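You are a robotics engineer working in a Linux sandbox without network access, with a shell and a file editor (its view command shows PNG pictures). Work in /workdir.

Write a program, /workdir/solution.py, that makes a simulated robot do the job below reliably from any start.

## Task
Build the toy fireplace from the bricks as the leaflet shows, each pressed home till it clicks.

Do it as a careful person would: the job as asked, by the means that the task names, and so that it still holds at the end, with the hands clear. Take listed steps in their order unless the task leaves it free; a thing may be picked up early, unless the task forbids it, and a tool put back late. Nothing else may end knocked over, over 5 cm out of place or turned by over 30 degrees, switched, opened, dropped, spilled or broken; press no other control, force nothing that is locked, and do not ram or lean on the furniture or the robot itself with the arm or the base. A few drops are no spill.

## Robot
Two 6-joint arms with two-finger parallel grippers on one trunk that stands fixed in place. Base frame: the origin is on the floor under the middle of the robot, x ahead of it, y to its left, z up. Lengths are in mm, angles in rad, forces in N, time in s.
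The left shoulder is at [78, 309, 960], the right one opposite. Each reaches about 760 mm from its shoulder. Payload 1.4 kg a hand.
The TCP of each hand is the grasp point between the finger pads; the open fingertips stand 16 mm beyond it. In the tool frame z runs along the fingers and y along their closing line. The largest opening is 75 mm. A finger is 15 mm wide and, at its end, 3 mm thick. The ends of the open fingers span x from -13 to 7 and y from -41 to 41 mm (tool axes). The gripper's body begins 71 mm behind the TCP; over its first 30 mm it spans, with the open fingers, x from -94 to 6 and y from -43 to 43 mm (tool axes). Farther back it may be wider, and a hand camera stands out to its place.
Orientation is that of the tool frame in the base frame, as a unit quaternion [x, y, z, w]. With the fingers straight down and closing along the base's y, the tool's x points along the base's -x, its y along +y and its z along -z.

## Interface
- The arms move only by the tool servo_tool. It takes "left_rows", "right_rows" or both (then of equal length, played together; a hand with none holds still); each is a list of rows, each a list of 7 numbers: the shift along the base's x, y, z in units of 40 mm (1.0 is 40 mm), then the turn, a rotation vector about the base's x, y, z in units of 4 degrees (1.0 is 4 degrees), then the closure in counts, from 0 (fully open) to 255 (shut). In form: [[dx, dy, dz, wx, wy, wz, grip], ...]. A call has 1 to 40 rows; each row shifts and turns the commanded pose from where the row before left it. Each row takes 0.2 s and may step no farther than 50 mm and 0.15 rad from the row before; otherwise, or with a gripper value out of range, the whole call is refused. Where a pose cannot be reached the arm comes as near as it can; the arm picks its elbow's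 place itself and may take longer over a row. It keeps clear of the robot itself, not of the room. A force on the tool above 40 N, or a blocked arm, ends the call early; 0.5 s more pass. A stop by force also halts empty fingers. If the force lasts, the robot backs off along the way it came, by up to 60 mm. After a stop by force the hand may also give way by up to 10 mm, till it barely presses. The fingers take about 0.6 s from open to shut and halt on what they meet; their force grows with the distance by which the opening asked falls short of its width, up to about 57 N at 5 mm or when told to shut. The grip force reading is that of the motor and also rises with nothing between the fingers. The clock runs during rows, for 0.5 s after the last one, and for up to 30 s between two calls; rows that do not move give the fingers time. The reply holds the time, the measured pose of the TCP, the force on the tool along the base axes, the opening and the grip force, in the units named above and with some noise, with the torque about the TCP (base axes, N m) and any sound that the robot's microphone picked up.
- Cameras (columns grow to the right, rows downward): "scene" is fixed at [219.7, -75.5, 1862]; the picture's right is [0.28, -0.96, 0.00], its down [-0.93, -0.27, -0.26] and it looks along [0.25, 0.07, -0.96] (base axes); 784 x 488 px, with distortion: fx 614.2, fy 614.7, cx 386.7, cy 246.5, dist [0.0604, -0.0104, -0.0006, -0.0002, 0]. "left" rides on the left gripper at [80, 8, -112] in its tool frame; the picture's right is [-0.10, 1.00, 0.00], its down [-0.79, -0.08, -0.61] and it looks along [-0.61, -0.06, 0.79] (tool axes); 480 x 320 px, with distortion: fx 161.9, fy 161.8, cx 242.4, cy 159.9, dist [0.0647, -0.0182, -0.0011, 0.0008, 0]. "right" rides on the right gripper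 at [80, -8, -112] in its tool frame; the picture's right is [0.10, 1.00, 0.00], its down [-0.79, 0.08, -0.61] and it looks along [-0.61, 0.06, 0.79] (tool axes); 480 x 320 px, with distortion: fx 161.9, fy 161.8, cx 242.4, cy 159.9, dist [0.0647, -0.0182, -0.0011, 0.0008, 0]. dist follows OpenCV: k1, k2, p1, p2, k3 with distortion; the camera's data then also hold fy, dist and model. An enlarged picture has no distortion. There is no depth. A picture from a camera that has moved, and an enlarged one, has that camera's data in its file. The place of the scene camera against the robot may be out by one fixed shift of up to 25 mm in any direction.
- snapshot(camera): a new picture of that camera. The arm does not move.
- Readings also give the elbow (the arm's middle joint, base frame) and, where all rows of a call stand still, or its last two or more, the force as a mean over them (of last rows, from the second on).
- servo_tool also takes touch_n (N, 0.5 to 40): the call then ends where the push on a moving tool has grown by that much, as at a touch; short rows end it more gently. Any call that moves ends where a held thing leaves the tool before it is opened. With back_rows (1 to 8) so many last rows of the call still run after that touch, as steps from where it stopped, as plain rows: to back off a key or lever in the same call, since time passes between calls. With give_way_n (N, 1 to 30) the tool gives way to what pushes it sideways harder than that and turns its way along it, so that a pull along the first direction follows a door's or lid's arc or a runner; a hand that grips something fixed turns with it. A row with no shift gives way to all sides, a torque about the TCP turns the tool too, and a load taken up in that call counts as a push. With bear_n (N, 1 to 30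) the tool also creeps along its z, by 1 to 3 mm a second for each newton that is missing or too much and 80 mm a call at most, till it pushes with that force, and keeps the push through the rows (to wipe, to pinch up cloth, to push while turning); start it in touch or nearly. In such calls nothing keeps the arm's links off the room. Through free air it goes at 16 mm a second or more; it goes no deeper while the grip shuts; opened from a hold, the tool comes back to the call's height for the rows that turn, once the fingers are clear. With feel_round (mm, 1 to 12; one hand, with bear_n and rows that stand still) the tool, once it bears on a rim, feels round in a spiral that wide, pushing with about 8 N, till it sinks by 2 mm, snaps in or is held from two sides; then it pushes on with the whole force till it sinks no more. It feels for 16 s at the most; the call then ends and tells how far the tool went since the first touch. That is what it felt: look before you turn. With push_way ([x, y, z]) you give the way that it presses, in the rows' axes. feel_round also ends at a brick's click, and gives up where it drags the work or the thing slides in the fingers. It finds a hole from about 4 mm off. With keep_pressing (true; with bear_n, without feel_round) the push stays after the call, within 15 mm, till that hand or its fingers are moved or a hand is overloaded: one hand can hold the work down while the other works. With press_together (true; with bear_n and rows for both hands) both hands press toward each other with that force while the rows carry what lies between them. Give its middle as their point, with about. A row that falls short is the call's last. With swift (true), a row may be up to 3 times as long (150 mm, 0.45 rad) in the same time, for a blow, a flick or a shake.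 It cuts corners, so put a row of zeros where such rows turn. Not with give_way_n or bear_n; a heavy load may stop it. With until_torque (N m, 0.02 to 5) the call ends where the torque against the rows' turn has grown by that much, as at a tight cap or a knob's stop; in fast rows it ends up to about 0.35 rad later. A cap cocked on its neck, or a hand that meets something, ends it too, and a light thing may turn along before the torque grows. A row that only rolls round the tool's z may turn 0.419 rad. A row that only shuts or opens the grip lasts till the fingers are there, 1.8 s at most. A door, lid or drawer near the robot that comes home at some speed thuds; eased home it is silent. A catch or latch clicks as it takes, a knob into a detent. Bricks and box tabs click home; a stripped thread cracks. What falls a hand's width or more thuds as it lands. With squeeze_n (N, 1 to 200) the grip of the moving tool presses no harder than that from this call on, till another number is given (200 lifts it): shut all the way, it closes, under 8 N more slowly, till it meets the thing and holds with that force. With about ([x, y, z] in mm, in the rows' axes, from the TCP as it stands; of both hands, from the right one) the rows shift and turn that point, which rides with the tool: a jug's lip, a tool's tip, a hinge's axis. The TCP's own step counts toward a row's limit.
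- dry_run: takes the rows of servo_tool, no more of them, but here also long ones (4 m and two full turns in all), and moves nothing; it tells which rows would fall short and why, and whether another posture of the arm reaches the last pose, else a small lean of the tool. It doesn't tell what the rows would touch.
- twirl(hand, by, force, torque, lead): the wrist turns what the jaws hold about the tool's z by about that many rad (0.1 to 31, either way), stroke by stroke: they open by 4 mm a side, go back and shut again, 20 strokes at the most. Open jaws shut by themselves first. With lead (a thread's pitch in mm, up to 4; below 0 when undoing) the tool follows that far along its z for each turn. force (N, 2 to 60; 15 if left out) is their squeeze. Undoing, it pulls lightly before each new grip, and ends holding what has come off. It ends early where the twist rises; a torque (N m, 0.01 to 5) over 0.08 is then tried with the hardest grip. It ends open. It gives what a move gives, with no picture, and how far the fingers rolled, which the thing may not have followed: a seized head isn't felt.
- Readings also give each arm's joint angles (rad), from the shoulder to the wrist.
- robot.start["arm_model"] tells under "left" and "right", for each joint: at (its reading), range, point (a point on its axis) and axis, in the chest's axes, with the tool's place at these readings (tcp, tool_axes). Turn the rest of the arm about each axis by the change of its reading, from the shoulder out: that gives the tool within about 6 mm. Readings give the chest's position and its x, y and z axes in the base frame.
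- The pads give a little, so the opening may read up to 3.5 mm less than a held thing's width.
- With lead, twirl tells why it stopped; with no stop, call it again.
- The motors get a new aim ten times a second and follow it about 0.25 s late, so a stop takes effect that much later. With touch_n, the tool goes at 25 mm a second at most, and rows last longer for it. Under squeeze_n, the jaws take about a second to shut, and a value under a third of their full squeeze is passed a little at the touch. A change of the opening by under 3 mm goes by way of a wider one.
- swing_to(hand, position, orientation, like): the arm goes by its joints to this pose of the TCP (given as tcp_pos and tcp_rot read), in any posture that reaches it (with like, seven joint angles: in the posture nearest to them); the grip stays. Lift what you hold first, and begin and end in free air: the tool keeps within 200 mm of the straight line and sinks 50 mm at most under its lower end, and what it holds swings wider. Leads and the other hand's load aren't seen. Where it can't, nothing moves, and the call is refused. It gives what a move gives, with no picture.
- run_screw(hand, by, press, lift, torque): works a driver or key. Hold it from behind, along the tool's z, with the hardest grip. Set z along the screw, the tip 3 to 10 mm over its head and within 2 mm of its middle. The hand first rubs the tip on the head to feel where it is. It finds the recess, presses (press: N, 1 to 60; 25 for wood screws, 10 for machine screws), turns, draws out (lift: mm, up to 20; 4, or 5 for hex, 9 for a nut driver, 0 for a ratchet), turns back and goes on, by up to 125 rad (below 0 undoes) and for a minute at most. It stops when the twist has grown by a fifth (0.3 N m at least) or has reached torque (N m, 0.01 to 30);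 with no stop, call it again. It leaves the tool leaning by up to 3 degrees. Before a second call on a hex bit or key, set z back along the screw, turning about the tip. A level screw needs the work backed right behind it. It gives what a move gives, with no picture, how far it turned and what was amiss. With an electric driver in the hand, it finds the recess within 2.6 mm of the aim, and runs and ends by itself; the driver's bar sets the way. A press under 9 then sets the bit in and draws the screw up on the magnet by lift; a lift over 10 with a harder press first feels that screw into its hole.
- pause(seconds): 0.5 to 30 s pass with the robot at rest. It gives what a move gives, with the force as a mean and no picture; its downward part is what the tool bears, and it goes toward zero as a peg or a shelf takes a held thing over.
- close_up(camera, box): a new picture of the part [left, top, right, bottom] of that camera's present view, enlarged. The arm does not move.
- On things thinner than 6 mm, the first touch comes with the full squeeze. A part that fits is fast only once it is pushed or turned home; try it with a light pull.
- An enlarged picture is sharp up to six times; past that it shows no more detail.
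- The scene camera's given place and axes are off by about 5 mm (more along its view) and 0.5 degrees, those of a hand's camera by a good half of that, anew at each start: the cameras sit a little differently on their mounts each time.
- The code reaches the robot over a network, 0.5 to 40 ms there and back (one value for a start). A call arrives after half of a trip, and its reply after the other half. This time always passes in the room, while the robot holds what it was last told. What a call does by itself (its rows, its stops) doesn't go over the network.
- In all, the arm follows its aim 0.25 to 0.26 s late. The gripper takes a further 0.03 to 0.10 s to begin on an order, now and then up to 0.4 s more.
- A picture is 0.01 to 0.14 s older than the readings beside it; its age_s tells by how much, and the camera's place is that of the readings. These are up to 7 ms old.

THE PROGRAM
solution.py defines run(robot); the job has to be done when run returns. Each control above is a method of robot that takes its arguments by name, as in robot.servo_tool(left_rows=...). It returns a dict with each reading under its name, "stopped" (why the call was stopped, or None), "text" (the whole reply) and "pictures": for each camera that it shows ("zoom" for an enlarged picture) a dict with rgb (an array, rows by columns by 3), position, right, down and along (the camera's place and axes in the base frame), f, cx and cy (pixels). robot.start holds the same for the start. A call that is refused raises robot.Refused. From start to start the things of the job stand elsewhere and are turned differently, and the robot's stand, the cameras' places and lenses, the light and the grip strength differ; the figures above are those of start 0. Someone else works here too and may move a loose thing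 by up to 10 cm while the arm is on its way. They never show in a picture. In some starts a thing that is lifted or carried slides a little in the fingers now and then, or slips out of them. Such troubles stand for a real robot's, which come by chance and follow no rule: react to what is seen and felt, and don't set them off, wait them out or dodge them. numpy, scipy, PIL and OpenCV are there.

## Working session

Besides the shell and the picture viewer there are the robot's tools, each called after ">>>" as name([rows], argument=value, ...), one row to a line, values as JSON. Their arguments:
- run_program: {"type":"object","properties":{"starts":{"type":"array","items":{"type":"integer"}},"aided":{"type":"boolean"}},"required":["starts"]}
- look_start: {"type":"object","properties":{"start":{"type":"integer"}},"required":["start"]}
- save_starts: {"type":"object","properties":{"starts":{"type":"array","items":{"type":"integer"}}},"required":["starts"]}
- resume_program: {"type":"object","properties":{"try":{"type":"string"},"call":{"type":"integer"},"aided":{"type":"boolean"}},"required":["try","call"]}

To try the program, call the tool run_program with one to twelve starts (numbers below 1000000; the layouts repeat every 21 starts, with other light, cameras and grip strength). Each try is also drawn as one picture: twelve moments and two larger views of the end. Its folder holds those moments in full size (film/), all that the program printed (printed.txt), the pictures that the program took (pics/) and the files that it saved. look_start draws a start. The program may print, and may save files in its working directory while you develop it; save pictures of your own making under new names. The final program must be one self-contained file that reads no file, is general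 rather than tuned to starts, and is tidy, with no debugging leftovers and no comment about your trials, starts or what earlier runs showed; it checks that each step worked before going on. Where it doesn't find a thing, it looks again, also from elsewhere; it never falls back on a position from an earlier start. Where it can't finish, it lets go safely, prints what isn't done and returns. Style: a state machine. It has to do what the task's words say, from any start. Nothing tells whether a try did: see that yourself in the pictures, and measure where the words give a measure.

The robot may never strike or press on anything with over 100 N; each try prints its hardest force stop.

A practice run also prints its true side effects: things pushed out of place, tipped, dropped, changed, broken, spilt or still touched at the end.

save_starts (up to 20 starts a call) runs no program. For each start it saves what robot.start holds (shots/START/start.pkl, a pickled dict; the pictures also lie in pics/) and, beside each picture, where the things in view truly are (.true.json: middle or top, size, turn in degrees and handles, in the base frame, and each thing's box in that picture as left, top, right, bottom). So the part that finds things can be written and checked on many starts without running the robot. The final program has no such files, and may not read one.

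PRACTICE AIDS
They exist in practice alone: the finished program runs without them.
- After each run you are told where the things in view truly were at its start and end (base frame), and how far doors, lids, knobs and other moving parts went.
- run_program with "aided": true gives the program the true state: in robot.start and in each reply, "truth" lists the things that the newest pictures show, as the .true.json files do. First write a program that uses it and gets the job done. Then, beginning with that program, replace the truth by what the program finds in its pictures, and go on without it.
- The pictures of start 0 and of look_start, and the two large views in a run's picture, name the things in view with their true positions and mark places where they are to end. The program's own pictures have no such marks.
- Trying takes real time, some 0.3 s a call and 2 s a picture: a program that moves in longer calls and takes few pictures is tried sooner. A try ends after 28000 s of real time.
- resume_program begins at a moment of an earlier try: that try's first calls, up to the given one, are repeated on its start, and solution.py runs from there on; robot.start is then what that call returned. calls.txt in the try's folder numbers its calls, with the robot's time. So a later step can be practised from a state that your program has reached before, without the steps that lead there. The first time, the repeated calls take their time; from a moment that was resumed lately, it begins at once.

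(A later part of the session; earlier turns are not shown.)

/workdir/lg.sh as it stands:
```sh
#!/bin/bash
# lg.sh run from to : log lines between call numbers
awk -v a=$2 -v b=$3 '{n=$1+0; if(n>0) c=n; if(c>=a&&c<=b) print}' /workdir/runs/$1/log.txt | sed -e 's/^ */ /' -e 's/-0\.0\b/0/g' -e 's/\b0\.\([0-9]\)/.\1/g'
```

```bash
cd /workdir && cat src/g_builder.py | head -620
```

```text
# ---------------------------------------------------------------- the state machine

State = enum.Enum("State", "FIND_PLATE CALIBRATE SURVEY CHOOSE SEARCH RAKE DRAG PICK SET_DOWN TUMBLE CARRY "
                           "SEAT CHECK PRESS RETAKE MEND INSPECT RECOVER WITHDRAW DONE")

LOOKING = 46.0
LIGHT_PUSH = 4.0
SUNK, ASTRAY = 2.0, 2.5
PATIENCE = 14


def bell(x, width):
    return np.exp(-0.5 * (x / width) ** 2)


def plumb(touches):
    """Corrects the last gauged offset along the line of sight, where the camera judges worst.

    At each touch (the camera's place, the offset, the load), the piece stood either on top of the studs or,
    lined up with them, lower down.
    """
    eye, off, _ = touches[-1]
    distances = norm(off - eye) + np.linspace(-4, 4, 81)
    odds = -2 * np.log1p((distances - norm(off - eye)) ** 2)
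    for age, (place, seen, pushed) in enumerate(touches[::-1]):
        spots = place + distances[:, None] * unit(seen - place)
        aside, height = norm(spots[:, :2]), spots[:, 2]
        on_top = bell(height - STUD_HEIGHT, np.where(height > STUD_HEIGHT, 0.8, 0.25))
        lined_up = bell(aside, 0.25) * bell(height - np.clip(height, 0, SUNK if pushed else LEAD_IN), 0.3)
        odds += 0.6 ** age * np.log(on_top + 12 * lined_up + 0.04)
    return eye + distances[odds.argmax()] * unit(off - eye)


class Builder:
    """Each state is the method of the same name; it does its step, checks it, and names the next state."""

    def __init__(self, robot):
        self.sounds = []
        self.arms = [Arm(robot, side, self.sounds) for side in ("right", "left")]
        self.dice = np.random.default_rng(0)
        self.out = set(self.arms)
        self.site = self.base = self.move = None
        self.setbacks, self.plate_lost, self.finished = 0, True, False
        self.latched_before, self.mendings, self.presses = 0, collections.Counter(), collections.defaultdict(list)

    @property
    def latched(self):
        """How many bricks hold: each clicks as it goes home and pops as it comes loose."""
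        return self.sounds.count("click") - self.sounds.count("pop")

    @property
    def clicked(self):
        return self.latched > self.latched_before

    def step(self, state):
        return getattr(self, state.name.lower())()

    def run(self):
        state = State.FIND_PLATE
        while state is not State.DONE:
            try:
                state = self.step(state)
            except Exception as trouble:
                print(f"{state.name}: {trouble}")
                self.setbacks += 1
                state = State.RECOVER if self.setbacks <= PATIENCE else State.WITHDRAW

    # ------------------------------------------------------------ moving about

    def in_turn(self):
        """The arms, first the one that is at work."""
        return sorted(self.arms, key=lambda arm: arm not in self.out)

    def travel(self, arm, end):
        """Takes an arm to a pose, high enough to clear all things. The other arm makes room first."""
        for other in self.out - {arm}:
            self.park(other)
        self.out.add(arm)
        self.cruise(arm, end)

    def load(self, arm):
        """The move, if this arm holds its piece."""
        return self.move if self.move and self.move.arm is arm and self.move.holding else None

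    def park(self, arm):
        self.cruise(arm, shift(230, arm.outward * 450, arm.chain.shoulder[1]) @ turn(z=0.6 * arm.outward) @ FINGERS_DOWN)
        self.out.discard(arm)

    def cruise(self, arm, end):
        if self.site is None:
            return arm.follow(arm.swing(end, min(arm.tool[2, 3], end[2, 3])))
        load = self.load(arm)
        points, level, options = self.site.obstacles(load and load.piece), self.site.table.level, []

        def berth(tool):
            gap = clearance(tool, (arm.width, arm.opening), points, level)
            if not load:
                return gap
            hull = load.piece.shape.hull.moved(tool @ load.held)
            return min(gap, hull.gap(points).min(), hull.corners[:, 2].min() - level)

        wanted = min(berth(arm.tool) - 1, berth(end) - 1, 15)
        for height in level + np.array([65, 90, 120, 150, 180, 220, 270]):
            way = arm.swing(end, height)
            options.append((min(map(berth, way)), way))
            if options[-1][0] >= wanted:
                break
        return arm.follow(max(options, key=lambda option: option[0])[1])

    def lookouts(self, arm):
        for out, side, rise, tilt in ((420, -160, 90, 24), (420, 160, 90, 24), (230, 160, 75, 8), (230, -160, 75, 8)):
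            x, y = arm.chain.foot + (out, side * arm.outward)
            roll = self.dice.uniform(-0.4, 0.4) if self.setbacks > 4.5 else 0
            yield shift(x, y, arm.chain.shoulder[1] + rise) @ turn(y=-tilt * DEG) @ turn(z=roll) @ FINGERS_DOWN

    def vantage(self, arm, place, roll=0.0, heights=(100, 200)):
        """A pose from which the arm's camera sees the place past the fingers; None if it reaches none."""
        facing = turn(z=np.arctan2(*(place[:2] - arm.chain.foot)[::-1]))
        points = self.site.obstacles() if self.site else np.zeros((0, 3))
        for lean, tilt, across, height in self.dice.uniform((-0.2, -0.1, -0.5, heights[0]),
                                                            (0.2, 0.6, 0.5, heights[1]), (600, 4)):
            tool = facing @ turn(x=lean, y=-tilt) @ turn(z=roll) @ FINGERS_DOWN
            camera = tool @ arm.mount
            ray = camera[:3, :3] @ (across, -0.45, 1)
            tool[:3, 3] = place - camera[:3, 3] + ray * (height + camera[2, 3]) / ray[2]
            if (250 < tool[0, 3] < max(place[0] + 30, 350) and norm(ray[:2]) < -1.1 * ray[2] and arm.room(tool) > 0.1
                    and clearance(tool, (WIDEST,), points, place[2]) > 18):
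                return tool
        return None

    def stand_over(self, place, heights):
        """Brings a camera, the nearer one if it can, to where it sees the place well."""
        for arm in sorted(self.arms, key=lambda arm: norm(place[:2] - arm.chain.foot) - 80 * (arm in self.out)):
            tool = self.vantage(arm, place, self.dice.uniform(-0.8, 0.8), heights)
            if tool is not None:
                self.travel(arm, tool)
                return arm
        return None

    def let_go(self, rise):
        """Opens the fingers and lifts the hand. Where studs stop the fingertips, they ease off and slip out first."""
        move, arm = self.move, self.move.arm
        for slack in (1.3, 1.7, 0.9, 1.3, 2.1, 0.6):
            arm.grip(move.release, free=False)
            move.holding = False
            if arm.width > move.release - 2:
                return arm.lift(rise)
            arm.grip(arm.width - slack, free=False)
            arm.lift(4)
        raise Trouble("the fingers do not open")

    # ------------------------------------------------------------ looking

    def screens(self, arm):
        load = self.load(arm)
        return arm.screens() + ([load.piece.shape.hull.moved(inv(arm.eye) @ load.held)] if load else [])

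    def spot_plate(self, arm):
        """The base plate's pose, wherever the arm's camera now sees it; else None."""
        picture = arm.enlarge(np.r_[0, 0, arm.view.size])
        stats = cv2.connectedComponentsWithStats(green_mask(picture.rgb))[2][1:]
        for x, y, w, h, area in stats[np.argsort(-stats[:, cv2.CC_STAT_AREA])[:2]]:
            if area > 100 and self.site:
                place = on_level(picture, arm.camera, (x + w / 2, y + h / 2), self.site.table.level)
                near = arm.look_at(place, 1.7 * BASE.radius)
                base = find_model(near, arm.camera, self.screens(arm), parts_of(self.site.built), place)
                if base is not None:
                    return levelled(base)
            elif area > 300:
                near = arm.look(picture.rays(list(itertools.product((x - 8, x + w + 8), (y - 8, y + h + 8)))))
                seen = find_base(near, arm.camera, arm.screens())
                if seen is not None:
                    return levelled(arm.camera @ seen)
        return None

    def known(self, arm):
        """The hand's parts and all known things, in the frame of its camera."""
        return arm.screens() + [shape.hull.moved(inv(arm.camera) @ place) for shape, place in self.site.things()]

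    def scan(self, arm):
        """Looks over the table from where the arm is: strikes off bricks that are gone and enters new ones."""
        site, camera, (w, h) = self.site, arm.camera, arm.view.size
        pictures = [arm.enlarge((left, 0, left + 0.53 * w, 0.53 * h)) for left in (0, 0.47 * w)]
        patches = site.table.add(pictures, camera, arm.screens(), arm.table_colour, site.things())
        site.loose = [piece for piece in site.loose if not site.table.lacks(piece, camera)]
        for middle, radius in patches:
            if arm.sees(middle, radius) and radius < 90:
                picture = arm.look_at(middle, radius + 32)
                for piece in identify(picture, camera, self.known(arm), arm.table_colour, middle, radius + 25):
                    site.enter(piece)
            site.doubt(middle)
        for kind in site.missing() if site.table.inset.any() else ():
            self.seek_fallen(arm, pictures, kind)

    def seek_fallen(self, arm, pictures, kind):
        """Looks closely at what has a missing brick's colour: the brick may lie there any way up."""
        site, camera = self.site, arm.camera
        alike = [shape.hull.moved(inv(camera) @ place) for shape, place in site.things()
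                 if shape is not BASE and (place[2, 3] < site.table.level + 3 or norm(shape.colour - kind.colour) < 0.8)]
        spots = site.table.suspects(kind, pictures, camera, arm.screens() + alike, arm.table_colour)
        places = [site.first_hit(camera[:3, 3], spot) for spot in spots]
        kinds, finds = [other for other in site.missing() if (other.colour == kind.colour).all()], []
        for place in [place for place in places if arm.sees(place, kind.radius)][:3 + int(self.setbacks / 3)]:
            if kind in kinds and all(quality < 0.84 for quality, _ in finds):
                picture = arm.look_at(place, 1.4 * max(other.radius for other in kinds) + 25)
                find = recognise(picture, camera, self.known(arm), arm.table_colour, kinds, place, site.table.level)
                finds += [find] if find else []
        if finds:
            site.enter(max(finds, key=lambda find: find[0])[1])

    def look_at_model(self, arm):
        """Corrects the base plate's pose from a picture of all of it."""
        parts, view = parts_of(self.site.built), inv(arm.camera)
        picture = arm.look(carry(view @ self.base, skin_of(parts) * (1.2, 1.3, 1)))
        fit = fit_model(picture, parts, view @ self.base, self.screens(arm), 13, turns=3, count=3)
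        self.plate_lost = fit.quality < 0.68
        if self.plate_lost:
            raise Trouble("the base plate is not where it was")
        self.note_base(arm.camera @ fit.T)
        return fit

    def note_base(self, base):
        self.base, self.site.plate.place = base, levelled(base, self.site.table.level)

    def sight(self, span):
        """Takes a close look at the piece of the move, which lies loose, and corrects its pose."""
        move, arm, shape = self.move, self.move.arm, self.move.piece.shape
        if shape is BASE:
            fit = self.look_at_model(arm)
        else:
            picture, view = arm.look_at(carry(move.start, shape.middle), shape.radius + span + 5), inv(arm.camera)
            walls = [kind.hull.moved(view @ place) for kind, place in self.site.model()[1:]]
            spread = LOOSE / 2 if move.piece.fallen else (5, 5, 2 + span / 3, 0.01, 0.01, 0.1)
            fit = fit_parts(picture, alone(shape), view @ move.start, arm.screens() + walls, span, spread,
                            (7, 6, 5, 4) if span > 5 else (5, 4), np.arange(-2, 3) * min(span / shape.radius / 4, 0.15),
                            axes_across(move.start[2]), count=2)
            if fit.quality < 0.64 and span < 20:
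                return self.sight(20)
            if fit.quality < (0.64 if move.piece.fallen else 0.55):
                self.site.lose(move.piece)
                raise Trouble(f"the {shape.name} is not where it was")
        move.piece.place = move.start = arm.camera @ fit.T if move.piece.fallen else levelled(arm.camera @ fit.T)

    def gauge(self, span=3.0, again=True):
        """Measures the piece under the hand against its goal; gives its offset (base plate's axes)."""
        move, arm, parts = self.move, self.move.arm, parts_of(self.site.built)
        shape, seen = move.piece.shape, inv(arm.eye) @ move.held
        ring = COMPASS * (shape.radius + 14 + span)
        foot = carry(inv(arm.camera) @ self.base, move.target[:3, 3] * (1, 1, 0) + ring)
        picture = arm.look(np.vstack([carry(seen, shape.middle + ring), foot]))
        model = fit_model(picture, parts, inv(arm.camera) @ self.base, arm.screens() + [shape.hull.moved(seen)],
                          span, turns=1, count=2)
        if model.quality < 0.7 and again:
            self.look_at_model(arm)
            return self.gauge(again=False)
        walls = [solid.moved(model.T @ place) for kind, place in parts for solid in kind.solids
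                 if place[2, 3] + kind.height > move.target[2, 3] + 1]
        if move.holding:
            piece = self.fit_in_hand(picture, walls)
        else:
            piece = best_of(fit_parts(picture, alone(shape), seen, arm.screens() + walls, reach, spread, count=2)
                            for reach, spread in ((0, STEADY), (5, 4 * STEADY)))
        if len(piece.outline) < 40:
            piece.T, piece.quality = seen, 1
        if min(piece.quality, model.quality) < 0.55:
            raise Trouble(f"the {shape.name} is not seen at its place")
        self.note_base(arm.camera @ model.T)
        move.held = arm.eye @ piece.T
        return (inv(model.T) @ piece.T - move.target)[:3, 3]

    def grip_fits(self):
        return abs(self.move.arm.width + 1.2 - self.move.grasp.width) < 3

    def check_grip(self):
        if not self.grip_fits():
            raise Trouble(f"an opening of {self.move.arm.width:.0f} mm does not fit the {self.move.piece.shape.name}")

    def fit_in_hand(self, picture, walls=()):
        """Fits the held piece. If it is not plainly where it was, it has slid or turned between the pads."""
        move, arm = self.move, self.move.arm
        seek = functools.partial(fit_parts, picture, alone(move.piece.shape), inv(arm.eye) @ move.held,
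                                 arm.screens() + list(walls))
        fit = seek(0, STEADY)
        for enough, span, turns, count in ((0.8, 5, (0,), 2), (0.7, 14, np.arange(-6, 7) * 5 * DEG, 4)):
            if fit.quality < enough:
                slid = seek(span, 4 * STEADY, turns=turns, axes=axes_across(move.held[1]), count=count)
                fit = slid if slid.quality > fit.quality + 0.08 else fit
< truncated lines 290-313 >
...in range(5):
                arm.follow([backed_off(move.start @ move.grasp.tool, rise)], pace=8)
                self.sight(3)
                miss = (inv(backed_off(move.start @ move.grasp.tool, rise)) @ arm.tool)[:3, 3]
                if (np.abs(miss) < leeway * slack * (1 + attempt / 5)).all():
                    break
        move.held = inv(arm.tool) @ move.start
        if norm(miss) > 4:
            raise Trouble(f"the fingers do not get down beside the {move.piece.shape.name}")

    def take_hold(self):
        """Shuts the fingers, which brings the piece to the middle between them."""
        move, arm = self.move, self.move.arm
        arm.grip(0, free=False)
        self.check_grip()
        move.held = shift(y=-carry(move.held, move.piece.shape.middle)[1]) @ move.held
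        move.holding = True

    def lift_off(self):
        """Lifts the piece off the studs. If the model comes along, it is set down again."""
        move, stand = self.move, self.move.arm.tool
        for _ in range(2):
            move.arm.lift(5)
            move.placed = self.gauge()[2] < STUD_HEIGHT + 0.5
            if not move.placed:
                return
        move.arm.follow([stand], pace=6, free=False)
        raise Trouble(f"the {move.piece.shape.name} clings to the studs")

    def over_goal(self, offset):
        """The hand's pose that brings the piece to its goal, but for an offset (base plate's axes)."""
        return self.base @ shift(*offset) @ self.move.target @ inv(self.move.held)

    def line_up(self, offset, tolerance):
        for attempt in range(3):
            self.move.arm.follow([self.over_goal(offset)], pace=6)
            miss = self.gauge() - offset
            if miss[2] > (3.5 if attempt else 6):
                raise Trouble(f"something is under the {self.move.piece.shape.name}")
            if norm(miss[:2]) < tolerance and miss[2] < 3.5:
                break

    def bear(self, offsets, forces, yaws=0.0, points=0.0):
        """Puts forces on the piece, one after the other; each at an offset from its goal, a yaw, and a point on it."""
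        move, arm, reads, each = self.move, self.move.arm, [], np.zeros_like(forces)
        for offset, force, yaw, point in zip(each + offsets, forces, each[:, 0] + yaws, each + points):
            stand = arm.reading_for(self.over_goal(offset) @ move.held @ turn(z=yaw) @ inv(move.held))
            reads.append(arm.leaning(stand, self.base[:3, :3] @ force, carry(move.held, point)))
        arm.play(reads, rest=2, free=False)

    def feel(self, touches, pushed=False):
        """Gauges a piece that stands on the model, which may have slid along with it."""
        move, arm = self.move, self.move.arm
        adrift = (arm.tool @ move.held - self.base @ move.target)[:2, 3]
        self.base = shift(*adrift / 2) @ self.base
        seen = self.gauge(min(8, 3 + norm(adrift) / 2))
        if not move.holding:
            return seen
        eye = (inv(self.base) @ arm.camera)[:3, 3] - carry(move.target, move.piece.shape.middle)
        touches[len(touches) - pushed:] = [(eye, seen, pushed)]
        off = plumb(touches)
        move.held = pose((inv(arm.tool) @ self.base)[:3, :3] @ (off - seen)) @ move.held
        return off

    def nudge(self, aside, pushed):
        """Wriggles the piece sideways, so that it drops onto the studs. After a push the arm first unloads."""
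        shares = np.array([0, 0, 0.3, 0.6, 0.8, 1, 1, 1, 1, 0.5, 0])
        loads = np.r_[[0.0 if pushed else 1.0] * 2, np.ones(9)]
        yaws = np.r_[0, 0, 0.5, -1, 1, -1, 1, -1, 0.9, -0.7, 0.2] * (0.5 / self.move.piece.shape.radius + 0.4 * DEG)
        self.bear(UP * STUD_HEIGHT, LIGHT_PUSH * (np.outer(shares, aside) - np.outer(loads, UP)), yaws)

    def push_home(self, rocking):
        most = min(12 + 3 * self.move.piece.shape.sockets, 29)
        ramp = np.linspace(LIGHT_PUSH, most, 6)
        circle = np.arange(14.0 if rocking else 2)
        forces = np.r_[ramp, 0 * circle + most, ramp[-2::-2]]
        points = np.zeros((len(forces), 3))
        points[6:-3, :2] = rocking * np.c_[np.cos(circle), np.sin(circle)] * np.minimum(3 + circle, 10)[:, None]
        self.bear(0 * UP, -forces[:, None] * UP, points=points)

    def work_in(self, press):
        """Works the piece, which hangs just over its place, onto its studs. Tells if it went on."""
        move = self.move
        off = (inv(self.base) @ move.arm.tool @ move.held - move.target)[:3, 3]
        stand = UP * STUD_HEIGHT if move.holding else np.r_[off[:2], min(off[2], STUD_HEIGHT)]
        self.bear(stand + np.outer((0.5, -1, -1, -0.5, 0), UP), np.outer((0, 0, 0, -0.5, -1), LIGHT_PUSH * UP))
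        touches, bias, pushed = [], np.zeros(3), False
        off = self.feel(touches)
        for leeway in (0.55, 0.55, 0.9, 1.2, ASTRAY):
            if off[2] > SUNK and (pushed or off[2] > LEAD_IN + 0.4 or norm(off[:2]) > 0.5):
                self.nudge(bias - 0.32 * unit(off * (1, 1, 0)), pushed)
                bias -= 0.09 * np.clip(off * (2, 2, 0), -1, 1)
                off = self.feel(touches)
            pushed = norm(off[:2]) < max(leeway, 1.2 * (off[2] < LEAD_IN + 0.4), ASTRAY * (off[2] < SUNK))
            for rocking in (False, True) if pushed and press else ():
                if not self.clicked and (off[2] < SUNK or not rocking):
                    self.push_home(rocking)
                    off = 0 * UP if self.clicked else self.feel(touches, pushed=True)
            went_on = self.clicked or (pushed and norm(off[:2]) < 1.5 and off[2] < (SUNK if press else STUD_HEIGHT + 0.5))
            if went_on or norm(off[:2]) > 6 or not SUNK < off[2] < STUD_HEIGHT + 1.5:
                break
        self.bear(off, np.zeros((1, 3)))
        return went_on

    # ------------------------------------------------------------ choosing the next state

    def tick_off(self):
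        self.site.loose.remove(self.move.piece)
        self.site.built.append(self.move.goal)
        self.site.lost.clear()
        self.setbacks = 0
        for arm in self.arms:
            arm.missed.clear()
        return State.CHOOSE

    def remedy(self):
        """What to do about a piece that was let go in its place but is not known to be home."""
        move = self.move
        if move.chances:
            move.chances -= 1
            return State.RETAKE if move.chances == 3 and not self.clicked else State.PRESS
        if self.clicked or move.flush:
            return self.tick_off()
        move.piece.place = self.base @ move.target
        self.site.lose(move.piece)
        return State.CHOOSE

    def put_back(self):
        move, place = self.move, self.site.resting_place(self.move)
        move.goal, move.target = None, move.start if place is None else place
        return State.TUMBLE if move.piece.fallen else State.SET_DOWN

    def resume(self):
        """Where to go on after a setback."""
        move = self.move
        if move and move.holding:
            if move.goal and move.piece.failures % 3 and move.arm.room(self.over_goal(UP * HOVER)) > 0:
                return State.CARRY
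            return self.put_back()
        return self.remedy() if move and move.placed else State.CHOOSE

    # ------------------------------------------------------------ the states

    def find_plate(self):
        for arm in self.in_turn():
            arm.opening = 0 if self.load(arm) else LOOKING
            for tool in self.lookouts(arm):
                self.travel(arm, tool)
                base = self.spot_plate(arm)
                if base is not None and self.site:
                    self.note_base(base)
                    self.plate_lost = False
                    return self.resume()
                if base is not None:
                    self.base = base
                    return State.CALIBRATE
        raise Trouble("the base plate is nowhere to be seen")

    def calibrate(self):
        """Learns the errors of each arm's readings by looking at the base plate from several sides."""
        sights = []
        for arm in self.in_turn():
            arm.opening, eyes, colours = LOOKING, [], []
            for roll in np.linspace(-1.5, 1.5, 6):
                tool = self.vantage(arm, self.base[:3, 3], roll)
                if tool is None:
                    continue
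                self.travel(arm, tool)
                picture = arm.look_at(self.base[:3, 3], 135)
                seen = find_base(picture, arm.camera, arm.screens())
                if seen is not None:
                    sights.append((arm, arm.read, nearest_twin(seen, inv(arm.camera) @ self.base, BASE.period)))
                    colours.append(colour_round(picture, seen))
                if len(eyes) < 3:
                    eye = find_fingers(arm.look(carry(inv(arm.mount), [(6, 0, 8)])), arm.mount, arm.width)
                    eyes += [] if eye is None else [to_twist(inv(arm.mount) @ eye)]
            if not eyes or len(colours) < 3:
                raise Trouble(f"the {arm.side} camera saw too little to be calibrated")
            arm.eye, arm.table_colour = arm.mount @ from_twist(np.median(eyes, 0)), np.median(colours, 0)
        self.base, misfits = fit_errors(sights, self.base)
        if np.sum(misfits > 6) > 1:
            raise Trouble("the sights of the base plate do not agree")
        self.site, self.plate_lost = Site(self.arms, self.base), False
        return State.SURVEY

    def survey(self):
        for arm in self.in_turn():
            for tool in self.lookouts(arm):
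                self.travel(arm, tool)
                self.scan(arm)
        self.site.table.outline(self.site.plate.place)
        return State.CHOOSE

    def search(self):
        """Takes a closer look where something was lost or not made out; if nothing is left, at the whole table."""
        site = self.site
        for piece in [piece for piece in site.loose if site.spare(piece.shape) > 0]:
            site.lose(piece)
        for place in site.leads():
            arm = site.missing() and self.stand_over(place, (130, 190))
            if arm:
                site.doubts = [doubt for doubt in site.doubts if doubt is not place]
                self.scan(arm)
        if not site.missing():
            return State.CHOOSE
        self.setbacks += 4
        if self.setbacks > PATIENCE:
            raise Trouble("not found: " + ", ".join(kind.name for kind in site.missing()))
        return State.SURVEY

    def choose(self):
        site, self.move, self.latched_before = self.site, None, self.latched
        if self.latched >= len(site.built):
            self.mendings.clear()
        elif any(self.mendings[goal] < 2 for goal in site.topmost()):
            return State.MEND
        if len(site.built) == len(GOALS):
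            return State.INSPECT
        if site.missing():
            return State.SEARCH
        self.move = site.next_move()
        self.base = site.plate.place
        self.setbacks += 0.25
        if self.move is None or self.setbacks > PATIENCE:
            raise Trouble("no way is found to go on")
        return State.DRAG if self.move.piece is site.plate else State.PICK if self.move.grasp.width else State.RAKE

    def pick(self):
        self.reach_for_piece()
        self.take_hold()
        self.move.arm.lift(HOVER)
        self.check_grip()
        return State.CARRY if self.move.goal else State.TUMBLE if self.move.piece.fallen else State.SET_DOWN

    def set_down(self):
        move, arm = self.move, self.move.arm
        self.travel(arm, shift(z=HOVER) @ move.target @ inv(move.held))
        self.look_in_hand()
        arm.follow([shift(z=-0.5) @ move.target @ inv(move.held)], pace=8, free=False)
        move.piece.place = move.start = move.target
        self.let_go(HOVER)
        self.sight(6)
        return State.CHOOSE

    def tumble(self):
        """Sets a fallen brick down turned toward upright. It tips the rest of the way, and is then looked for anew."""
        move, arm = self.move, self.move.arm
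        tool = move.target @ move.grasp.tool
        self.travel(arm, shift(z=HOVER) @ tool)
        self.look_in_hand()
        corners = np.vstack([carry(move.held, move.piece.shape.hull.corners), hand_corners(move.release)])
        arm.follow([shift(z=self.site.table.level + 1 - lowest(tool, corners)) @ tool], pace=8, free=False)
        move.piece.place = arm.tool @ move.held
        self.site.lose(move.piece)
        self.let_go(HOVER)
        return State.CHOOSE

    def drag(self):
        """Slides the base plate by two of its studs."""
        move, arm = self.move, self.move.arm
        self.reach_for_piece()
        stand = levelled(move.start, move.start[2, 3] + (move.grasp.tool - inv(move.held))[2, 3])
        way = [between(stand, levelled(move.target, stand[2, 3]), t) @ inv(move.held) for t in np.linspace(0, 1, 34)]
        arm.stroke(way[:1])
        arm.grip(move.grasp.width - 3.5, free=False)
        arm.stroke(way)
        self.note_base(levelled(arm.tool @ move.held))
        self.let_go(HOVER)
        self.look_at_model(arm)
        return State.CHOOSE

    def rake(self):
        """Draws a piece that is too far off to be grasped nearer with the closed fingertips."""
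        move, arm = self.move, self.move.arm
        pull = (move.target - move.start)[:3, 3]
        arm.opening = 0
        self.travel(arm, shift(z=20) @ move.start @ move.grasp.tool)
        self.sight(9)
        arm.follow([shift(z=5) @ move.start @ move.grasp.tool], pace=8)
        self.sight(3)
        stands = [shift(*pull * t) @ move.start @ move.grasp.tool for t in np.linspace(0, 1, int(norm(pull) / 4))]
        arm.stroke(stands[:1] * 3 + stands)
        move.piece.place = move.start = shift(*pull) @ move.start
        arm.follow([shift(z=HOVER) @ stands[-1]], pace=15)
        self.sight(12)
        return State.CHOOSE

    def carry(self):
        """Brings the piece to just over its place."""
        move, arm, built = self.move, self.move.arm, frozenset(self.site.built)
        sidestep = berth_of(move.goal, built)[0]
        self.travel(arm, self.over_goal(sidestep + UP * headroom(move.goal, built)))
        if not self.look_in_hand() or not fits_in(move, built):
            move.goal = None
            raise Trouble(f"the {move.piece.shape.name} does not sit right in the fingers")
        self.look_at_model(arm)
        above = self.over_goal(sidestep + UP * headroom(move.goal, built))
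        if norm((above - arm.tool)[:2, 3]) > 1.5:
            arm.follow([above], pace=6)
        self.line_up(sidestep + UP * (STUD_HEIGHT + 6), 3)
        return State.SEAT

    def seat(self):
        """Works the piece onto its studs. It is pressed home in the hand where the fingers have room for that."""
        move, built = self.move, frozenset(self.site.built)
        for _ in range(4):
            self.line_up(berth_of(move.goal, built)[0] / 4 + UP * (STUD_HEIGHT + 2.5), 1.4)
            move.placed = True
```

```bash
cd /workdir && sed -n 288,316p src/g_builder.py; echo ......; sed -n 612,750p src/g_builder.py
```

```text
                slid = seek(span, 4 * STEADY, turns=turns, axes=axes_across(move.held[1]), count=count)
                fit = slid if slid.quality > fit.quality + 0.08 else fit
        return fit

    def look_in_hand(self):
        """Measures how the piece sits in the fingers. Tells if it was made out."""
        move, arm, shape = self.move, self.move.arm, self.move.piece.shape
        self.check_grip()
        fit = self.fit_in_hand(arm.look_at(carry(arm.tool @ move.held, shape.middle), shape.radius + 12))
        if fit.quality > 0.6:
            move.held = arm.eye @ fit.T
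        return fit.quality > 0.6

    # ------------------------------------------------------------ handling

    def reach_for_piece(self):
        """Brings the open hand down to its grasp of the move's piece, looking at it on the way."""
        move, arm = self.move, self.move.arm
        arm.opening = move.opening
        self.travel(arm, backed_off(move.start @ move.grasp.tool, HOVER))
        self.sight(9)
        tip = carry(move.start @ move.grasp.tool, UP * TIP)
        above = carry(move.start, move.piece.shape.hull.corners)[:, 2].max() + 4 - tip[2]
        leeway = np.array([1.6, min(1.6, (move.opening - move.grasp.width) / 3), 1 + move.piece.shape.height / 40])
        for rise, slack in ((above, (1.5, 1.2, 3)), (0, 1)):
            for attempt in range(5):
                arm.follow([backed_off(move.start @ move.grasp.tool, rise)], pace=8)
                self.sight(3)
                miss = (inv(backed_off(move.start @ move.grasp.tool, rise)) @ arm.tool)[:3, 3]
......
        self.line_up(sidestep + UP * (STUD_HEIGHT + 6), 3)
        return State.SEAT

    def seat(self):
        """Works the piece onto its studs. It is pressed home in the hand where the fingers have room for that."""
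        move, built = self.move, frozenset(self.site.built)
        for _ in range(4):
            self.line_up(berth_of(move.goal, built)[0] / 4 + UP * (STUD_HEIGHT + 2.5), 1.4)
            move.placed = True
            if self.work_in(press=move.piece.shape is not HEARTH):
                self.let_go(headroom(move.goal, built) + 10)
                return State.CHECK
            self.lift_off()
        raise Trouble(f"the {move.piece.shape.name} does not go onto its studs")

    def check(self):
        """Looks at the piece with the hand off it: it has to lie flush in its place and to have clicked."""
        move = self.move
        move.held = inv(move.arm.tool) @ self.base @ shift(z=0 if self.clicked else 2) @ move.target
        off = self.gauge(5)
        move.cocked, move.flush = (inv(self.base) @ move.arm.tool @ move.held)[2, :2], norm(off) < ASTRAY
        if norm(off) < 6 if self.clicked else move.flush and move.chances < 5:
            return self.tick_off()
        return self.remedy()

    def press(self):
        """Pushes a piece that stands in its place home with the fingertips on its studs."""
        move = self.move
        move.arm, grasp = self.site.pressing(move, self.presses[move.goal])
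        self.presses[move.goal].append(grasp)
        arm, rise = move.arm, headroom(move.goal, self.site.built)
        arm.opening, place = grasp.width, self.base @ shift(z=2) @ move.target
        self.travel(arm, shift(z=rise) @ place @ grasp.tool)
        for height in (7, 2, 2):
            move.held = inv(arm.tool) @ place
            self.gauge(5)
            place = levelled(arm.tool @ move.held)
            if norm((shift(z=height) @ place @ grasp.tool - arm.tool)[:3, 3]) > 1.6:
                arm.follow([shift(z=height) @ place @ grasp.tool], pace=6)
        move.held = inv(shift(z=-2) @ arm.tool) @ place
        self.work_in(press=True)
        arm.lift(rise)
        return State.CHECK

    def retake(self):
        """Takes a piece that does not go home off its place, to set it anew."""
        move, built = self.move, self.site.built
        arm = move.arm = move.carrier
        tool, points = shift(z=LEAD_IN) @ move.target @ move.grasp.tool, skin_of(parts_of(built))
        wider = [move.release + extra for extra in (15, 10, 5)]
        arm.opening = first_of(width for width in wider if clearance(tool, (width,), points, 0) > 2) or move.release
        self.travel(arm, self.base @ shift(z=headroom(move.goal, built) + move.piece.shape.height) @ tool)
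        for rise in (move.piece.shape.height + 2, 0):
            self.look_at_model(arm)
            arm.follow([self.base @ shift(z=rise) @ tool], pace=8)
        move.held = inv(move.grasp.tool)
        self.take_hold()
        self.lift_off()
        arm.lift(headroom(move.goal, built))
        return State.CARRY

    def mend(self):
        """A brick has popped loose: the topmost bricks are pressed again, one by one, till it clicks."""
        site = self.site
        goal = min(reversed(site.topmost()), key=self.mendings.__getitem__)
        piece = Piece(goal.shape, site.plate.place @ goal.place)
        self.mendings[goal] += 1
        site.built.remove(goal)
        site.loose.append(piece)
        self.move = Move(self.in_turn()[0], piece, None, piece.place, 0, goal.place, 0, goal)
        self.move.placed, self.move.flush, self.move.chances = True, True, 0
        return State.PRESS

    def inspect(self):
        """Looks the model over till each brick that shows has been seen in its place."""
        if self.latched < len(GOALS):
            return State.WITHDRAW
        seen, amiss = set(), set()
        for look in range(5):
            arm = self.stand_over(self.base[:3, 3] + UP * SHELF / 2, (90, 160))
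            if arm is None:
                raise Trouble("no camera gets to see the model")
            fit = self.look_at_model(arm)
            for index, goal in enumerate(self.site.built, 1):
                support = fit.support[fit.outline.owner == index]
                if len(support) > 30:
                    (seen if support.mean() > 0.45 else amiss).add(goal)
            if look and not amiss - seen:
                self.finished = True
                return State.WITHDRAW
        print("Not seen in place: " + ", ".join(goal.shape.name for goal in amiss - seen))
        return State.WITHDRAW

    def recover(self):
        """Gets the hand clear after a step that failed."""
        move = self.move
        if move:
            arm = move.arm
            move.piece.failures += 1
            arm.missed.append(arm.tool)
            arm.grip(arm.opening, free=False)
            if move.holding and arm.width < 5:
                move.holding, move.piece.place, move.chances = False, arm.tool @ move.held, 1
                move.placed = bool(move.goal) and norm((move.piece.place - self.base @ move.target)[:2, 3]) < 10
                if not move.placed:
                    self.site.lose(move.piece)
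            elif move.holding and not move.placed and not self.grip_fits():
                move.goal, move.grasp = None, freehand(move.grasp.tool, arm.width)
                move.release = np.clip(arm.width + 9, move.release, WIDEST)
            if move.placed if move.holding else abs(arm.width - arm.opening) > 1.5:
                self.let_go(HOVER)
            else:
                arm.lift(HOVER)
        return State.FIND_PLATE if self.plate_lost else self.resume()

    def withdraw(self):
        """Puts down what is held, takes the hands out of the way, and tells what is not done."""
        move, steps = self.move, [functools.partial(self.park, arm) for arm in self.out]
        if move:
            steps.insert(0, functools.partial(self.let_go, HOVER))
        if move and move.holding and not move.placed:
            steps.insert(0, lambda: self.step(self.put_back()))
        for step in steps:
            try:
                step()
            except Exception as trouble:
                print(f"WITHDRAW: {trouble}")
        built = self.site.built if self.site else []
        left = [goal.shape.name for goal in GOALS if goal not in built]
        left += ["the click of a brick that is in place"] * (len(built) - self.latched)
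        print("The fireplace is built." if self.finished else "Not done: " + (", ".join(left) or "the last check"))
        return State.DONE


def run(robot):
    Builder(robot).run()
```

```bash
cd /workdir && cat src/d_arm.py
```

```text
# ---------------------------------------------------------------- one arm

WIDEST, TIP = 75.0, 16.0


def slab(*levels):
    return Solid([(x, y, z) for z, xs, ys in levels for x in xs for y in ys])


FINGER = (slab((TIP, (6.5, -7), (0, 3)), (-10, (6.5, -32), (0, 8))),
          slab((-10, (6.5, -32), (0, 8)), (-32, (6.5, -53), (0, 22)), (-68, (6.5, -88), (0, 25))))
PALM = slab((-66, (9, -95), (-62, 62)), (-101, (9, -95), (-62, 62)))
WRIST = slab((-101, (-9, -79), (-35, 35)), (-135, (20, -115), (-68, 68)), (-270, (20, -115), (-68, 68)))
BOOM = slab((-98, (62, 108), (-28, 28)), (-145, (-10, 108), (-28, 28)))


def finger_solids(width):
    mirror = np.diag([1.0, -1, 1, 1])
    return [part.moved(side @ shift(y=width / 2)) for side in (np.eye(4), mirror) for part in FINGER]


def hand_corners(width):
    return np.vstack([solid.corners for solid in finger_solids(width)]
                     + [solid.corners * (1.06, 1.06, 1) for solid in (PALM, WRIST, BOOM)])


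def backed_off(tool, rise):
    """The pose higher by the rise, by a way that takes neither finger toward what is between them."""
    way = UP - tool[:3, 1] * tool[2, 1]
    return pose(way * rise / max(way[2], 0.4)) @ tool


def clearance(tool, openings, points, level):
    """How far the hand, at these openings, keeps from the points and its body from the table."""
    near = carry(inv(tool), points)
    near[:, 1] = np.abs(near[:, 1])
    near = near[(near[:, 2] < TIP + 20) & (near[:, 1] < 90) & (np.abs(near[:, 0]) < np.minimum(70 - near[:, 2], 140))]
    gaps = [carry(tool, solid.corners)[:, 2].min() - level - 4 for solid in (PALM, WRIST, BOOM)]
    gaps += [solid.gap(near[near[:, 2] < -40]).min(initial=25) - 5 for solid in (PALM, WRIST, BOOM)]
    gaps += [part.gap(near - (0, width / 2, 0)).min(initial=20) for width in openings for part in FINGER]
    return min(gaps)


class Trouble(Exception):
    """A step did not work; the message says what was seen."""


class Arm:
    """One arm with its camera. Its poses are true ones, corrected for the errors of its readings."""

    # How large each error may be: the arm's seat, the joints' zeros, their sag, and the camera's mount.
    LIKELY = np.r_[[3] * 3, [0.3 * DEG] * 3, [1.5 * DEG] * 6, [0.7 * DEG] * 2, [2 * DEG] * 2, [3] * 3, [0.4 * DEG] * 3]
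    STIFFNESS = np.array([300, 300, 300, 11, 11, 11]) * 1000.0

    def __init__(self, robot, side, sounds):
        self.robot, self.side, self.sounds = robot, side, sounds
        start = robot.start
        self.chain = Chain(start["arm_model"][side], pose(start["chest position"], np.array(start["chest axes"]).T))
        first = start["pictures"][side]
        self.view, self.bulge = Picture(first), np.array(first.get("dist", [0, 0]))[:2]
        self.mount = inv(self.chain.tool) @ self.view.read
        self.mount[:3, 3] = 80, np.sign(self.mount[1, 3]) * 7.9, -111.6
        self.bias = (self.view.read @ inv(self.mount) - self.chain.tool)[:3, 3]
        self.eye = self.mount.copy()
        self.errors = np.zeros(len(self.LIKELY))
        self.outward = np.sign(self.chain.foot[1])
        self.opening, self.table_colour, self.missed = WIDEST, None, []
        self.note(start)
        self.aim = self.read

    def note(self, reply):
        axes = Rotation.from_quat(reply[self.side + "_tcp_rot"]).as_matrix()
        self.read = pose(reply[self.side + "_tcp_pos"] + self.bias, axes)
        self.width = reply[self.side + "_width"]
        self.force = np.array(reply[self.side + "_contact_force"])
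        self.listen(reply)

    def listen(self, reply):
        self.sounds += re.findall("click|pop", str(reply.get("heard")))

    def camera_at(self, read, errors=None):
        e = self.errors if errors is None else errors
        q = self.chain.joints(read)
        _, points, axes = self.chain.forward(q)
        levers = dot(axes, np.cross(carry(read, (-44, 0, -100)) - points, -UP)) / 300
        bent = self.chain.forward(q + e[6:12] + np.r_[0, e[12:16], 0] * levers)[0]
        seat = shift(*self.chain.foot, self.chain.shoulder[1])
        return seat @ from_twist(e[:6]) @ inv(seat) @ bent @ self.mount @ from_twist(e[16:])

    @property
    def camera(self):
        return self.camera_at(self.read)

    @property
    def tool(self):
        return self.camera @ inv(self.eye)

    def reading_for(self, tool):
        read = tool
        for _ in range(4):
            if self.chain.room(read) < -0.1:
                break
            read = read @ inv(self.camera_at(read) @ inv(self.eye)) @ tool
        return read

    def room(self, tools):
        """The joints' room at true poses, with a reserve that keeps the elbow well bent."""
        return self.chain.room(tools @ (self.eye @ inv(self.mount @ from_twist(self.errors[16:]))), self.errors[6:12], 9)

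    def screens(self):
        """The hand's own parts, in its camera's frame."""
        return [solid.moved(inv(self.eye)) for solid in finger_solids(self.width) + [PALM]]

    def sees(self, place, radius):
        """Whether the camera has all round the place in view, and from high enough."""
        camera = self.camera
        ray, rim = place - camera[:3, 3], carry(inv(camera), place + radius * COMPASS)
        return norm(ray[:2]) < -1.3 * ray[2] and self.view.shows(self.view.project(rim), 14).all()

    def enlarge(self, box):
        reply = self.robot.close_up(camera=self.side, box=np.round(box, 1).tolist())
        picture = Picture(reply["pictures"]["zoom"])
        self.read = picture.read @ inv(self.mount)
        self.listen(reply)
        return picture

    def look(self, points, least=40):
        """An enlarged picture that takes in the points (camera frame) as far as the view does."""
        flat = points[:, :2] / np.maximum(points[:, 2:], 0.4 * norm(points)[:, None])
        r2 = np.minimum(dot(flat, flat), 2.5)[:, None]
        pixels = self.view.centre + self.view.f * flat * (1 + self.bulge[0] * r2 + self.bulge[1] * r2 ** 2)
        low, high = np.clip([pixels.min(0), pixels.max(0)], 0, self.view.size)
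        half = self.view.size * np.clip(((high - low) / self.view.size).max() / 2, least / self.view.size[0], 0.5)
        middle = np.clip((low + high) / 2, half, self.view.size - half)
        return self.enlarge(np.r_[middle - half, middle + half])

    def look_at(self, place, radius):
        return self.look(carry(inv(self.camera), place) + radius * np.vstack([COMPASS, UP / 2, -UP / 2]))

    def play(self, reads, rest=1, free=True):
        """Steps through the poses (as read), then stands for some rows.

        In free air, the way the arm comes to rest off its command is learnt and allowed for in the next move.
        """
        closure = float(np.clip(255 * (1 - self.opening / WIDEST), 0, 255))
        rows = []
        for read in reads:
            step, spin = (read - self.aim)[:3, 3], to_twist(read @ inv(self.aim))[3:]
            count = int(max(norm(step) / 45, norm(spin) / 0.14)) + 1
            rows += [np.r_[step / 40 / count, spin / (4 * DEG) / count, closure].tolist()] * count
            self.aim = read
        rows += [[0.0] * 6 + [closure]] * rest
        for first in range(0, len(rows), 40):
            try:
                reply = self.robot.servo_tool(**{self.side + "_rows": rows[first:first + 40]})
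            except self.robot.Refused as refusal:
                self.aim = self.read
                raise Trouble(str(refusal)) from None
            self.note(reply)
            if reply["stopped"] or (reads and "out of reach" in reply["text"]):
                self.missed += [] if reply["stopped"] else [self.aim]
                self.aim = self.read
                raise Trouble(reply["stopped"] or f"the {self.side} arm fell short")
        if free:
            self.aim = between(self.aim, self.read, 0.5 if norm((self.aim - self.read)[:3, 3]) < 5 else 1)

    def follow(self, way, pace=40, **options):
        """Goes along a way of true poses, gathering speed at its start and easing in at its end."""
        way = [self.tool] + list(way)
        legs = [max(norm((b - a)[:3, 3]) / pace, norm(to_twist(b @ inv(a))[3:]) / 0.13, 1e-6)
                for a, b in zip(way, way[1:])]
        marks, steps = np.r_[0, np.cumsum(legs)], np.zeros(1)
        while steps.sum() < marks[-1]:
            rows = np.arange(len(steps) + 1.0)
            steps = np.minimum(np.minimum(0.4 + 0.35 * rows, 0.1 + 0.25 * rows[::-1]), 1)
        along = np.interp(np.cumsum(steps) / steps.sum() * marks[-1], marks, np.arange(len(way)))
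        poses = [between(way[int(t)], way[int(t) + 1], t % 1) for t in np.minimum(along, len(legs) - 1e-9)]
        self.play([self.reading_for(tool) for tool in poses], **options)

    def raised(self, tool, height):
        """The pose lifted to the height, and drawn in toward the shoulder as far as the arm needs."""
        inward = np.r_[unit(self.chain.foot - tool[:2, 3]), 0]
        rise = max(0, height - tool[2, 3])
        tries = np.array([shift(*inward * pull + UP * rise * share) @ tool
                          for share in (1, 0.75, 0.5, 0.25) for pull in np.linspace(0, 1.5 * rise * share, 25)])
        return next(iter(tries[self.room(tries) > min(0.05, self.room(tool))]), tool)

    def lift(self, rise):
        tool = self.tool
        way = [backed_off(tool, rise * share) for share in (0.3, 0.65, 1)]
        self.follow([step if self.room(step) > 0.05 else self.raised(tool, step[2, 3]) for step in way], pace=15)

    def swing(self, end, height):
        """A way up to the height, round by an even turn of all joints, and down to the end."""
        a, b = self.raised(self.tool, height), self.raised(end, height)
        qa, qb = self.chain.joints(a), self.chain.joints(b)
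        count = int(max(norm((b - a)[:3, 3]) / 20, np.abs(qb - qa).max() / 0.12)) + 2
        over = [self.chain.forward(qa + (qb - qa) * t)[0] for t in np.linspace(0, 1, count)[1:-1]]
        return [a] + [self.raised(tool, min(a[2, 3], b[2, 3])) for tool in over] + [b, end]

    def leaning(self, read, force, point):
        """The command with which the soft joints, standing at this pose, put the force on the point."""
        q = self.chain.joints(read)
        _, points, axes = self.chain.forward(q)
        torques = dot(axes, np.cross(carry(read, point) - points, force))
        for share in (1, 0.8, 0.6, 0.4, 0.2, 0):
            command = self.chain.forward(q + torques / self.STIFFNESS * np.r_[1, 1, 1, share, share, share])[0]
            if self.chain.room(command) > 0.01:
                break
        return command

    def stroke(self, way):
        """Goes along a way of true poses, bearing down lightly with the fingertips."""
        self.play([self.leaning(self.reading_for(tool), -3 * UP, TIP * UP) for tool in way], free=False)

    def grip(self, opening, **options):
        self.opening = opening
        self.play([], rest=3, **options)


def fit_errors(sights, base):
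    """Fits each arm's errors and the base plate's pose to sights of it: (arm, reading, pose in the camera)."""
    arms = list(dict.fromkeys(arm for arm, _, _ in sights))
    size = len(Arm.LIKELY)
    scale = np.array([1.2, 1.2, 1.5, 7 / DEG, 7 / DEG, 7 / DEG])
    level = lambda v: shift(*base[:3, 3] + v[:3]) @ turn(z=yaw_of(base) + v[3] * DEG)

    def misfit(sight, own, common):
        arm, read, seen = sight
        return to_twist(inv(level(common)) @ arm.camera_at(read, own * Arm.LIKELY) @ seen) * scale

    x = np.zeros(size * len(arms) + 4)
    for round_ in range(4):
        tie = np.r_[np.ones(len(x) - 4), np.zeros(4)]
        A, b, misfits = np.diag(tie), -tie * x, []
        for sight in sights:
            used = np.r_[arms.index(sight[0]) * size + np.arange(size), len(x) - 4 + np.arange(4)]
            off = misfit(sight, *np.split(x[used], [size]))
            J = np.array([misfit(sight, *np.split(x[used] + d, [size])) - off for d in 0.01 * np.eye(size + 4)]).T * 100
            weight = 1 / (1 + dot(off, off) / 25) if round_ > 1 else 1
            A[np.ix_(used, used)] += weight * J.T @ J
            b[used] -= weight * J.T @ off
            misfits.append(norm(off))
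        x += np.linalg.solve(A, b)
    for k, arm in enumerate(arms):
        arm.errors = x[k * size:(k + 1) * size] * Arm.LIKELY
    return level(x[-4:]), np.array(misfits)
```

```bash
cd /workdir && ./lg.sh 030_start37 690 800 | cut -c1-220
```

```text
 691 sight [.80] [1.3 -.7 1.8 -.2 0 .2] z -.2
 693 sight [.76] [-.2 .5 -.8 .2 -.1 .1] z -.6
 695 PICK -> SET_DOWN
 697 hand [.74] [2.0 -.1 -.6 .0 1.7 -.1] w 14.4
 701 sight [.80] [-1.5 .1 28.2 -.2 -1.9 .1] z .5
 701 SET_DOWN -> CHOOSE
 701 CHOOSE -> PICK
 ===== 17 yellow round brick right spin 0 tilt 0 [-1.5 .0 9.5] [460 2 135] GOAL
 704 sight [.76] [-1.7 -.8 32.7 .2 .1 -.1] z .5
 706 sight [.79] [-1.2 .1 17.9 .2 .0 .0] z 1.9
 708 sight [.75] [-.4 2.3 -2.5 .3 .0 .1] z 2.7
 710 sight [.78] [-.6 -1.4 .2 0 .1 .1] z 2.9
 712 PICK -> CARRY
 714 hand [.75] [1.6 .1 .1 .1 .7 -.1] w 14.6
 715 model [.84] [492.9 -136.5 741.8] -58.0
 718 gauge [.83 .77 .78] [.52 -.23 11.48] [-.1 -.1 .2] F 0 [493.1 -136.6 741.6] -58.1 H [1.6 .1 .1 .1 .7 -.1]
 718 CARRY -> SEAT
 720 gauge [.82 .74 .75] [.35 -1.16 7.14] [-.3 -.1 .1] F 0 [493.0 -136.3 741.4] -58.0 H [1.5 .0 .2 .1 .7 -.1]
 722 gauge [.82 .78 .78] [.50 .11 3.25] [-.1 -.2 -.1] F 5 [492.4 -136.0 741.1] -58.1 H [1.5 .0 .2 .2 .8 -.1]
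 723 push 17 []
 724 gauge [.82 .74 .75] [.28 .09 2.82] [.2 -.6 -.2] F 10 [492.3 -136.1 740.1] -58.1 H [1.8 .1 -.2 .2 .9 -.1]
 725 nudge [.28 -.15 .00] .3
 726 gauge [.82 .78 .80] [.80 -.21 2.42] [-.1 -.6 .4] F 7 [492.5 -136.0 740.8] -58.0 H [2.0 .1 -.6 .2 1.0 -.1]
 727 push 17 []
 728 gauge [.82 .72 .76] [.60 -.27 1.90] [.0 -.7 .0] F 10 [492.8 -137.1 740.0] -58.3 H [2.2 .2 -1.1 .2 1.2 -.1]
 729 rock 17 []
 730 gauge [.82 .76 .77] [.62 -.22 1.71] [-.1 -.5 -.2] F 11 [492.8 -137.5 740.3] -58.2 H [2.3 .2 -1.2 .2 1.3 -.1]
 733 SEAT -> CHECK
 734 gauge [.81 .30 .42] False [0 0 .1] F -2 [492.8 -137.5 740.3] -58.2
 734 CHECK -> None
 !! CHECK: the yellow round brick is not seen at its place
 736 RECOVER -> PRESS
 738 gauge [.84 .31 .39] False [-.1 -.1 0] F -0 [492.8 -137.5 740.3] -58.2
 738 PRESS -> None
 !! PRESS: the yellow round brick is not seen at its place
 740 RECOVER -> PRESS
 742 gauge [.85 .34 .45] False [0 .0 .1] F 0 [492.8 -137.5 740.3] -58.2
 742 PRESS -> None
 !! PRESS: the yellow round brick is not seen at its place
 744 RECOVER -> PRESS
 746 gauge [.83 .17 .34] False [0 .0 0] F 0 [492.8 -137.5 740.3] -58.2
 746 PRESS -> None
 !! PRESS: the yellow round brick is not seen at its place
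 748 RECOVER -> RETAKE
 750 model [.84] [492.8 -136.1 742.2] -57.9
 752 model [.84] [493.0 -136.5 742.0] -58.0
 754 RETAKE -> None
 !! RETAKE: an opening of 0 mm does not fit the yellow round brick
 756 RECOVER -> PRESS
 758 gauge [.84 .28 .34] False [.0 -.1 .0] F -2 [493.0 -136.5 742.0] -58.0
 758 PRESS -> None
 !! PRESS: the yellow round brick is not seen at its place
 760 RECOVER -> PRESS
 762 gauge [.86 .17 .23] False [0 0 0] F -1 [493.0 -136.5 742.0] -58.0
 762 PRESS -> None
 !! PRESS: the yellow round brick is not seen at its place
 764 RECOVER -> PRESS
 766 gauge [.81 .13 .30] False [.0 -.1 .0] F 1 [493.0 -136.5 742.0] -58.0
 766 PRESS -> None
 !! PRESS: the yellow round brick is not seen at its place
 768 RECOVER -> CHOOSE
 768 CHOOSE -> SEARCH
 772 id [585 -206]
 773 any ['yellow round brick'] [567 -201 752] [.68] h .0
 785 id [582 -200]
 786 any ['yellow round brick'] [575 -202 751] [.85] h -2.7 yellow round brick [572.7 -201.7 748.9] lean 89 True
 786 SEARCH -> CHOOSE
 loose 2 missing [] doubts ['[486 -103]', '[658 -215]', '[795 -148]']
 786 CHOOSE -> RAKE
 ===== 17 yellow round brick right spin 0 tilt 0 [-1.9 8.4 12.8] [566 -194 2] [534 -232 2]
 fallen: w 0 tool 20>20 piece 89>89
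 789 sight [.00] [-13.3 16.5 1.0 -.5 .2 -.1] z 7.7
 789 sight  [-13.3 16.5 1.0 -.5 .2 -.1] z 7.7
 789 RAKE -> None
 !! RAKE: the yellow round brick is not where it was
 791 RECOVER -> CHOOSE
```

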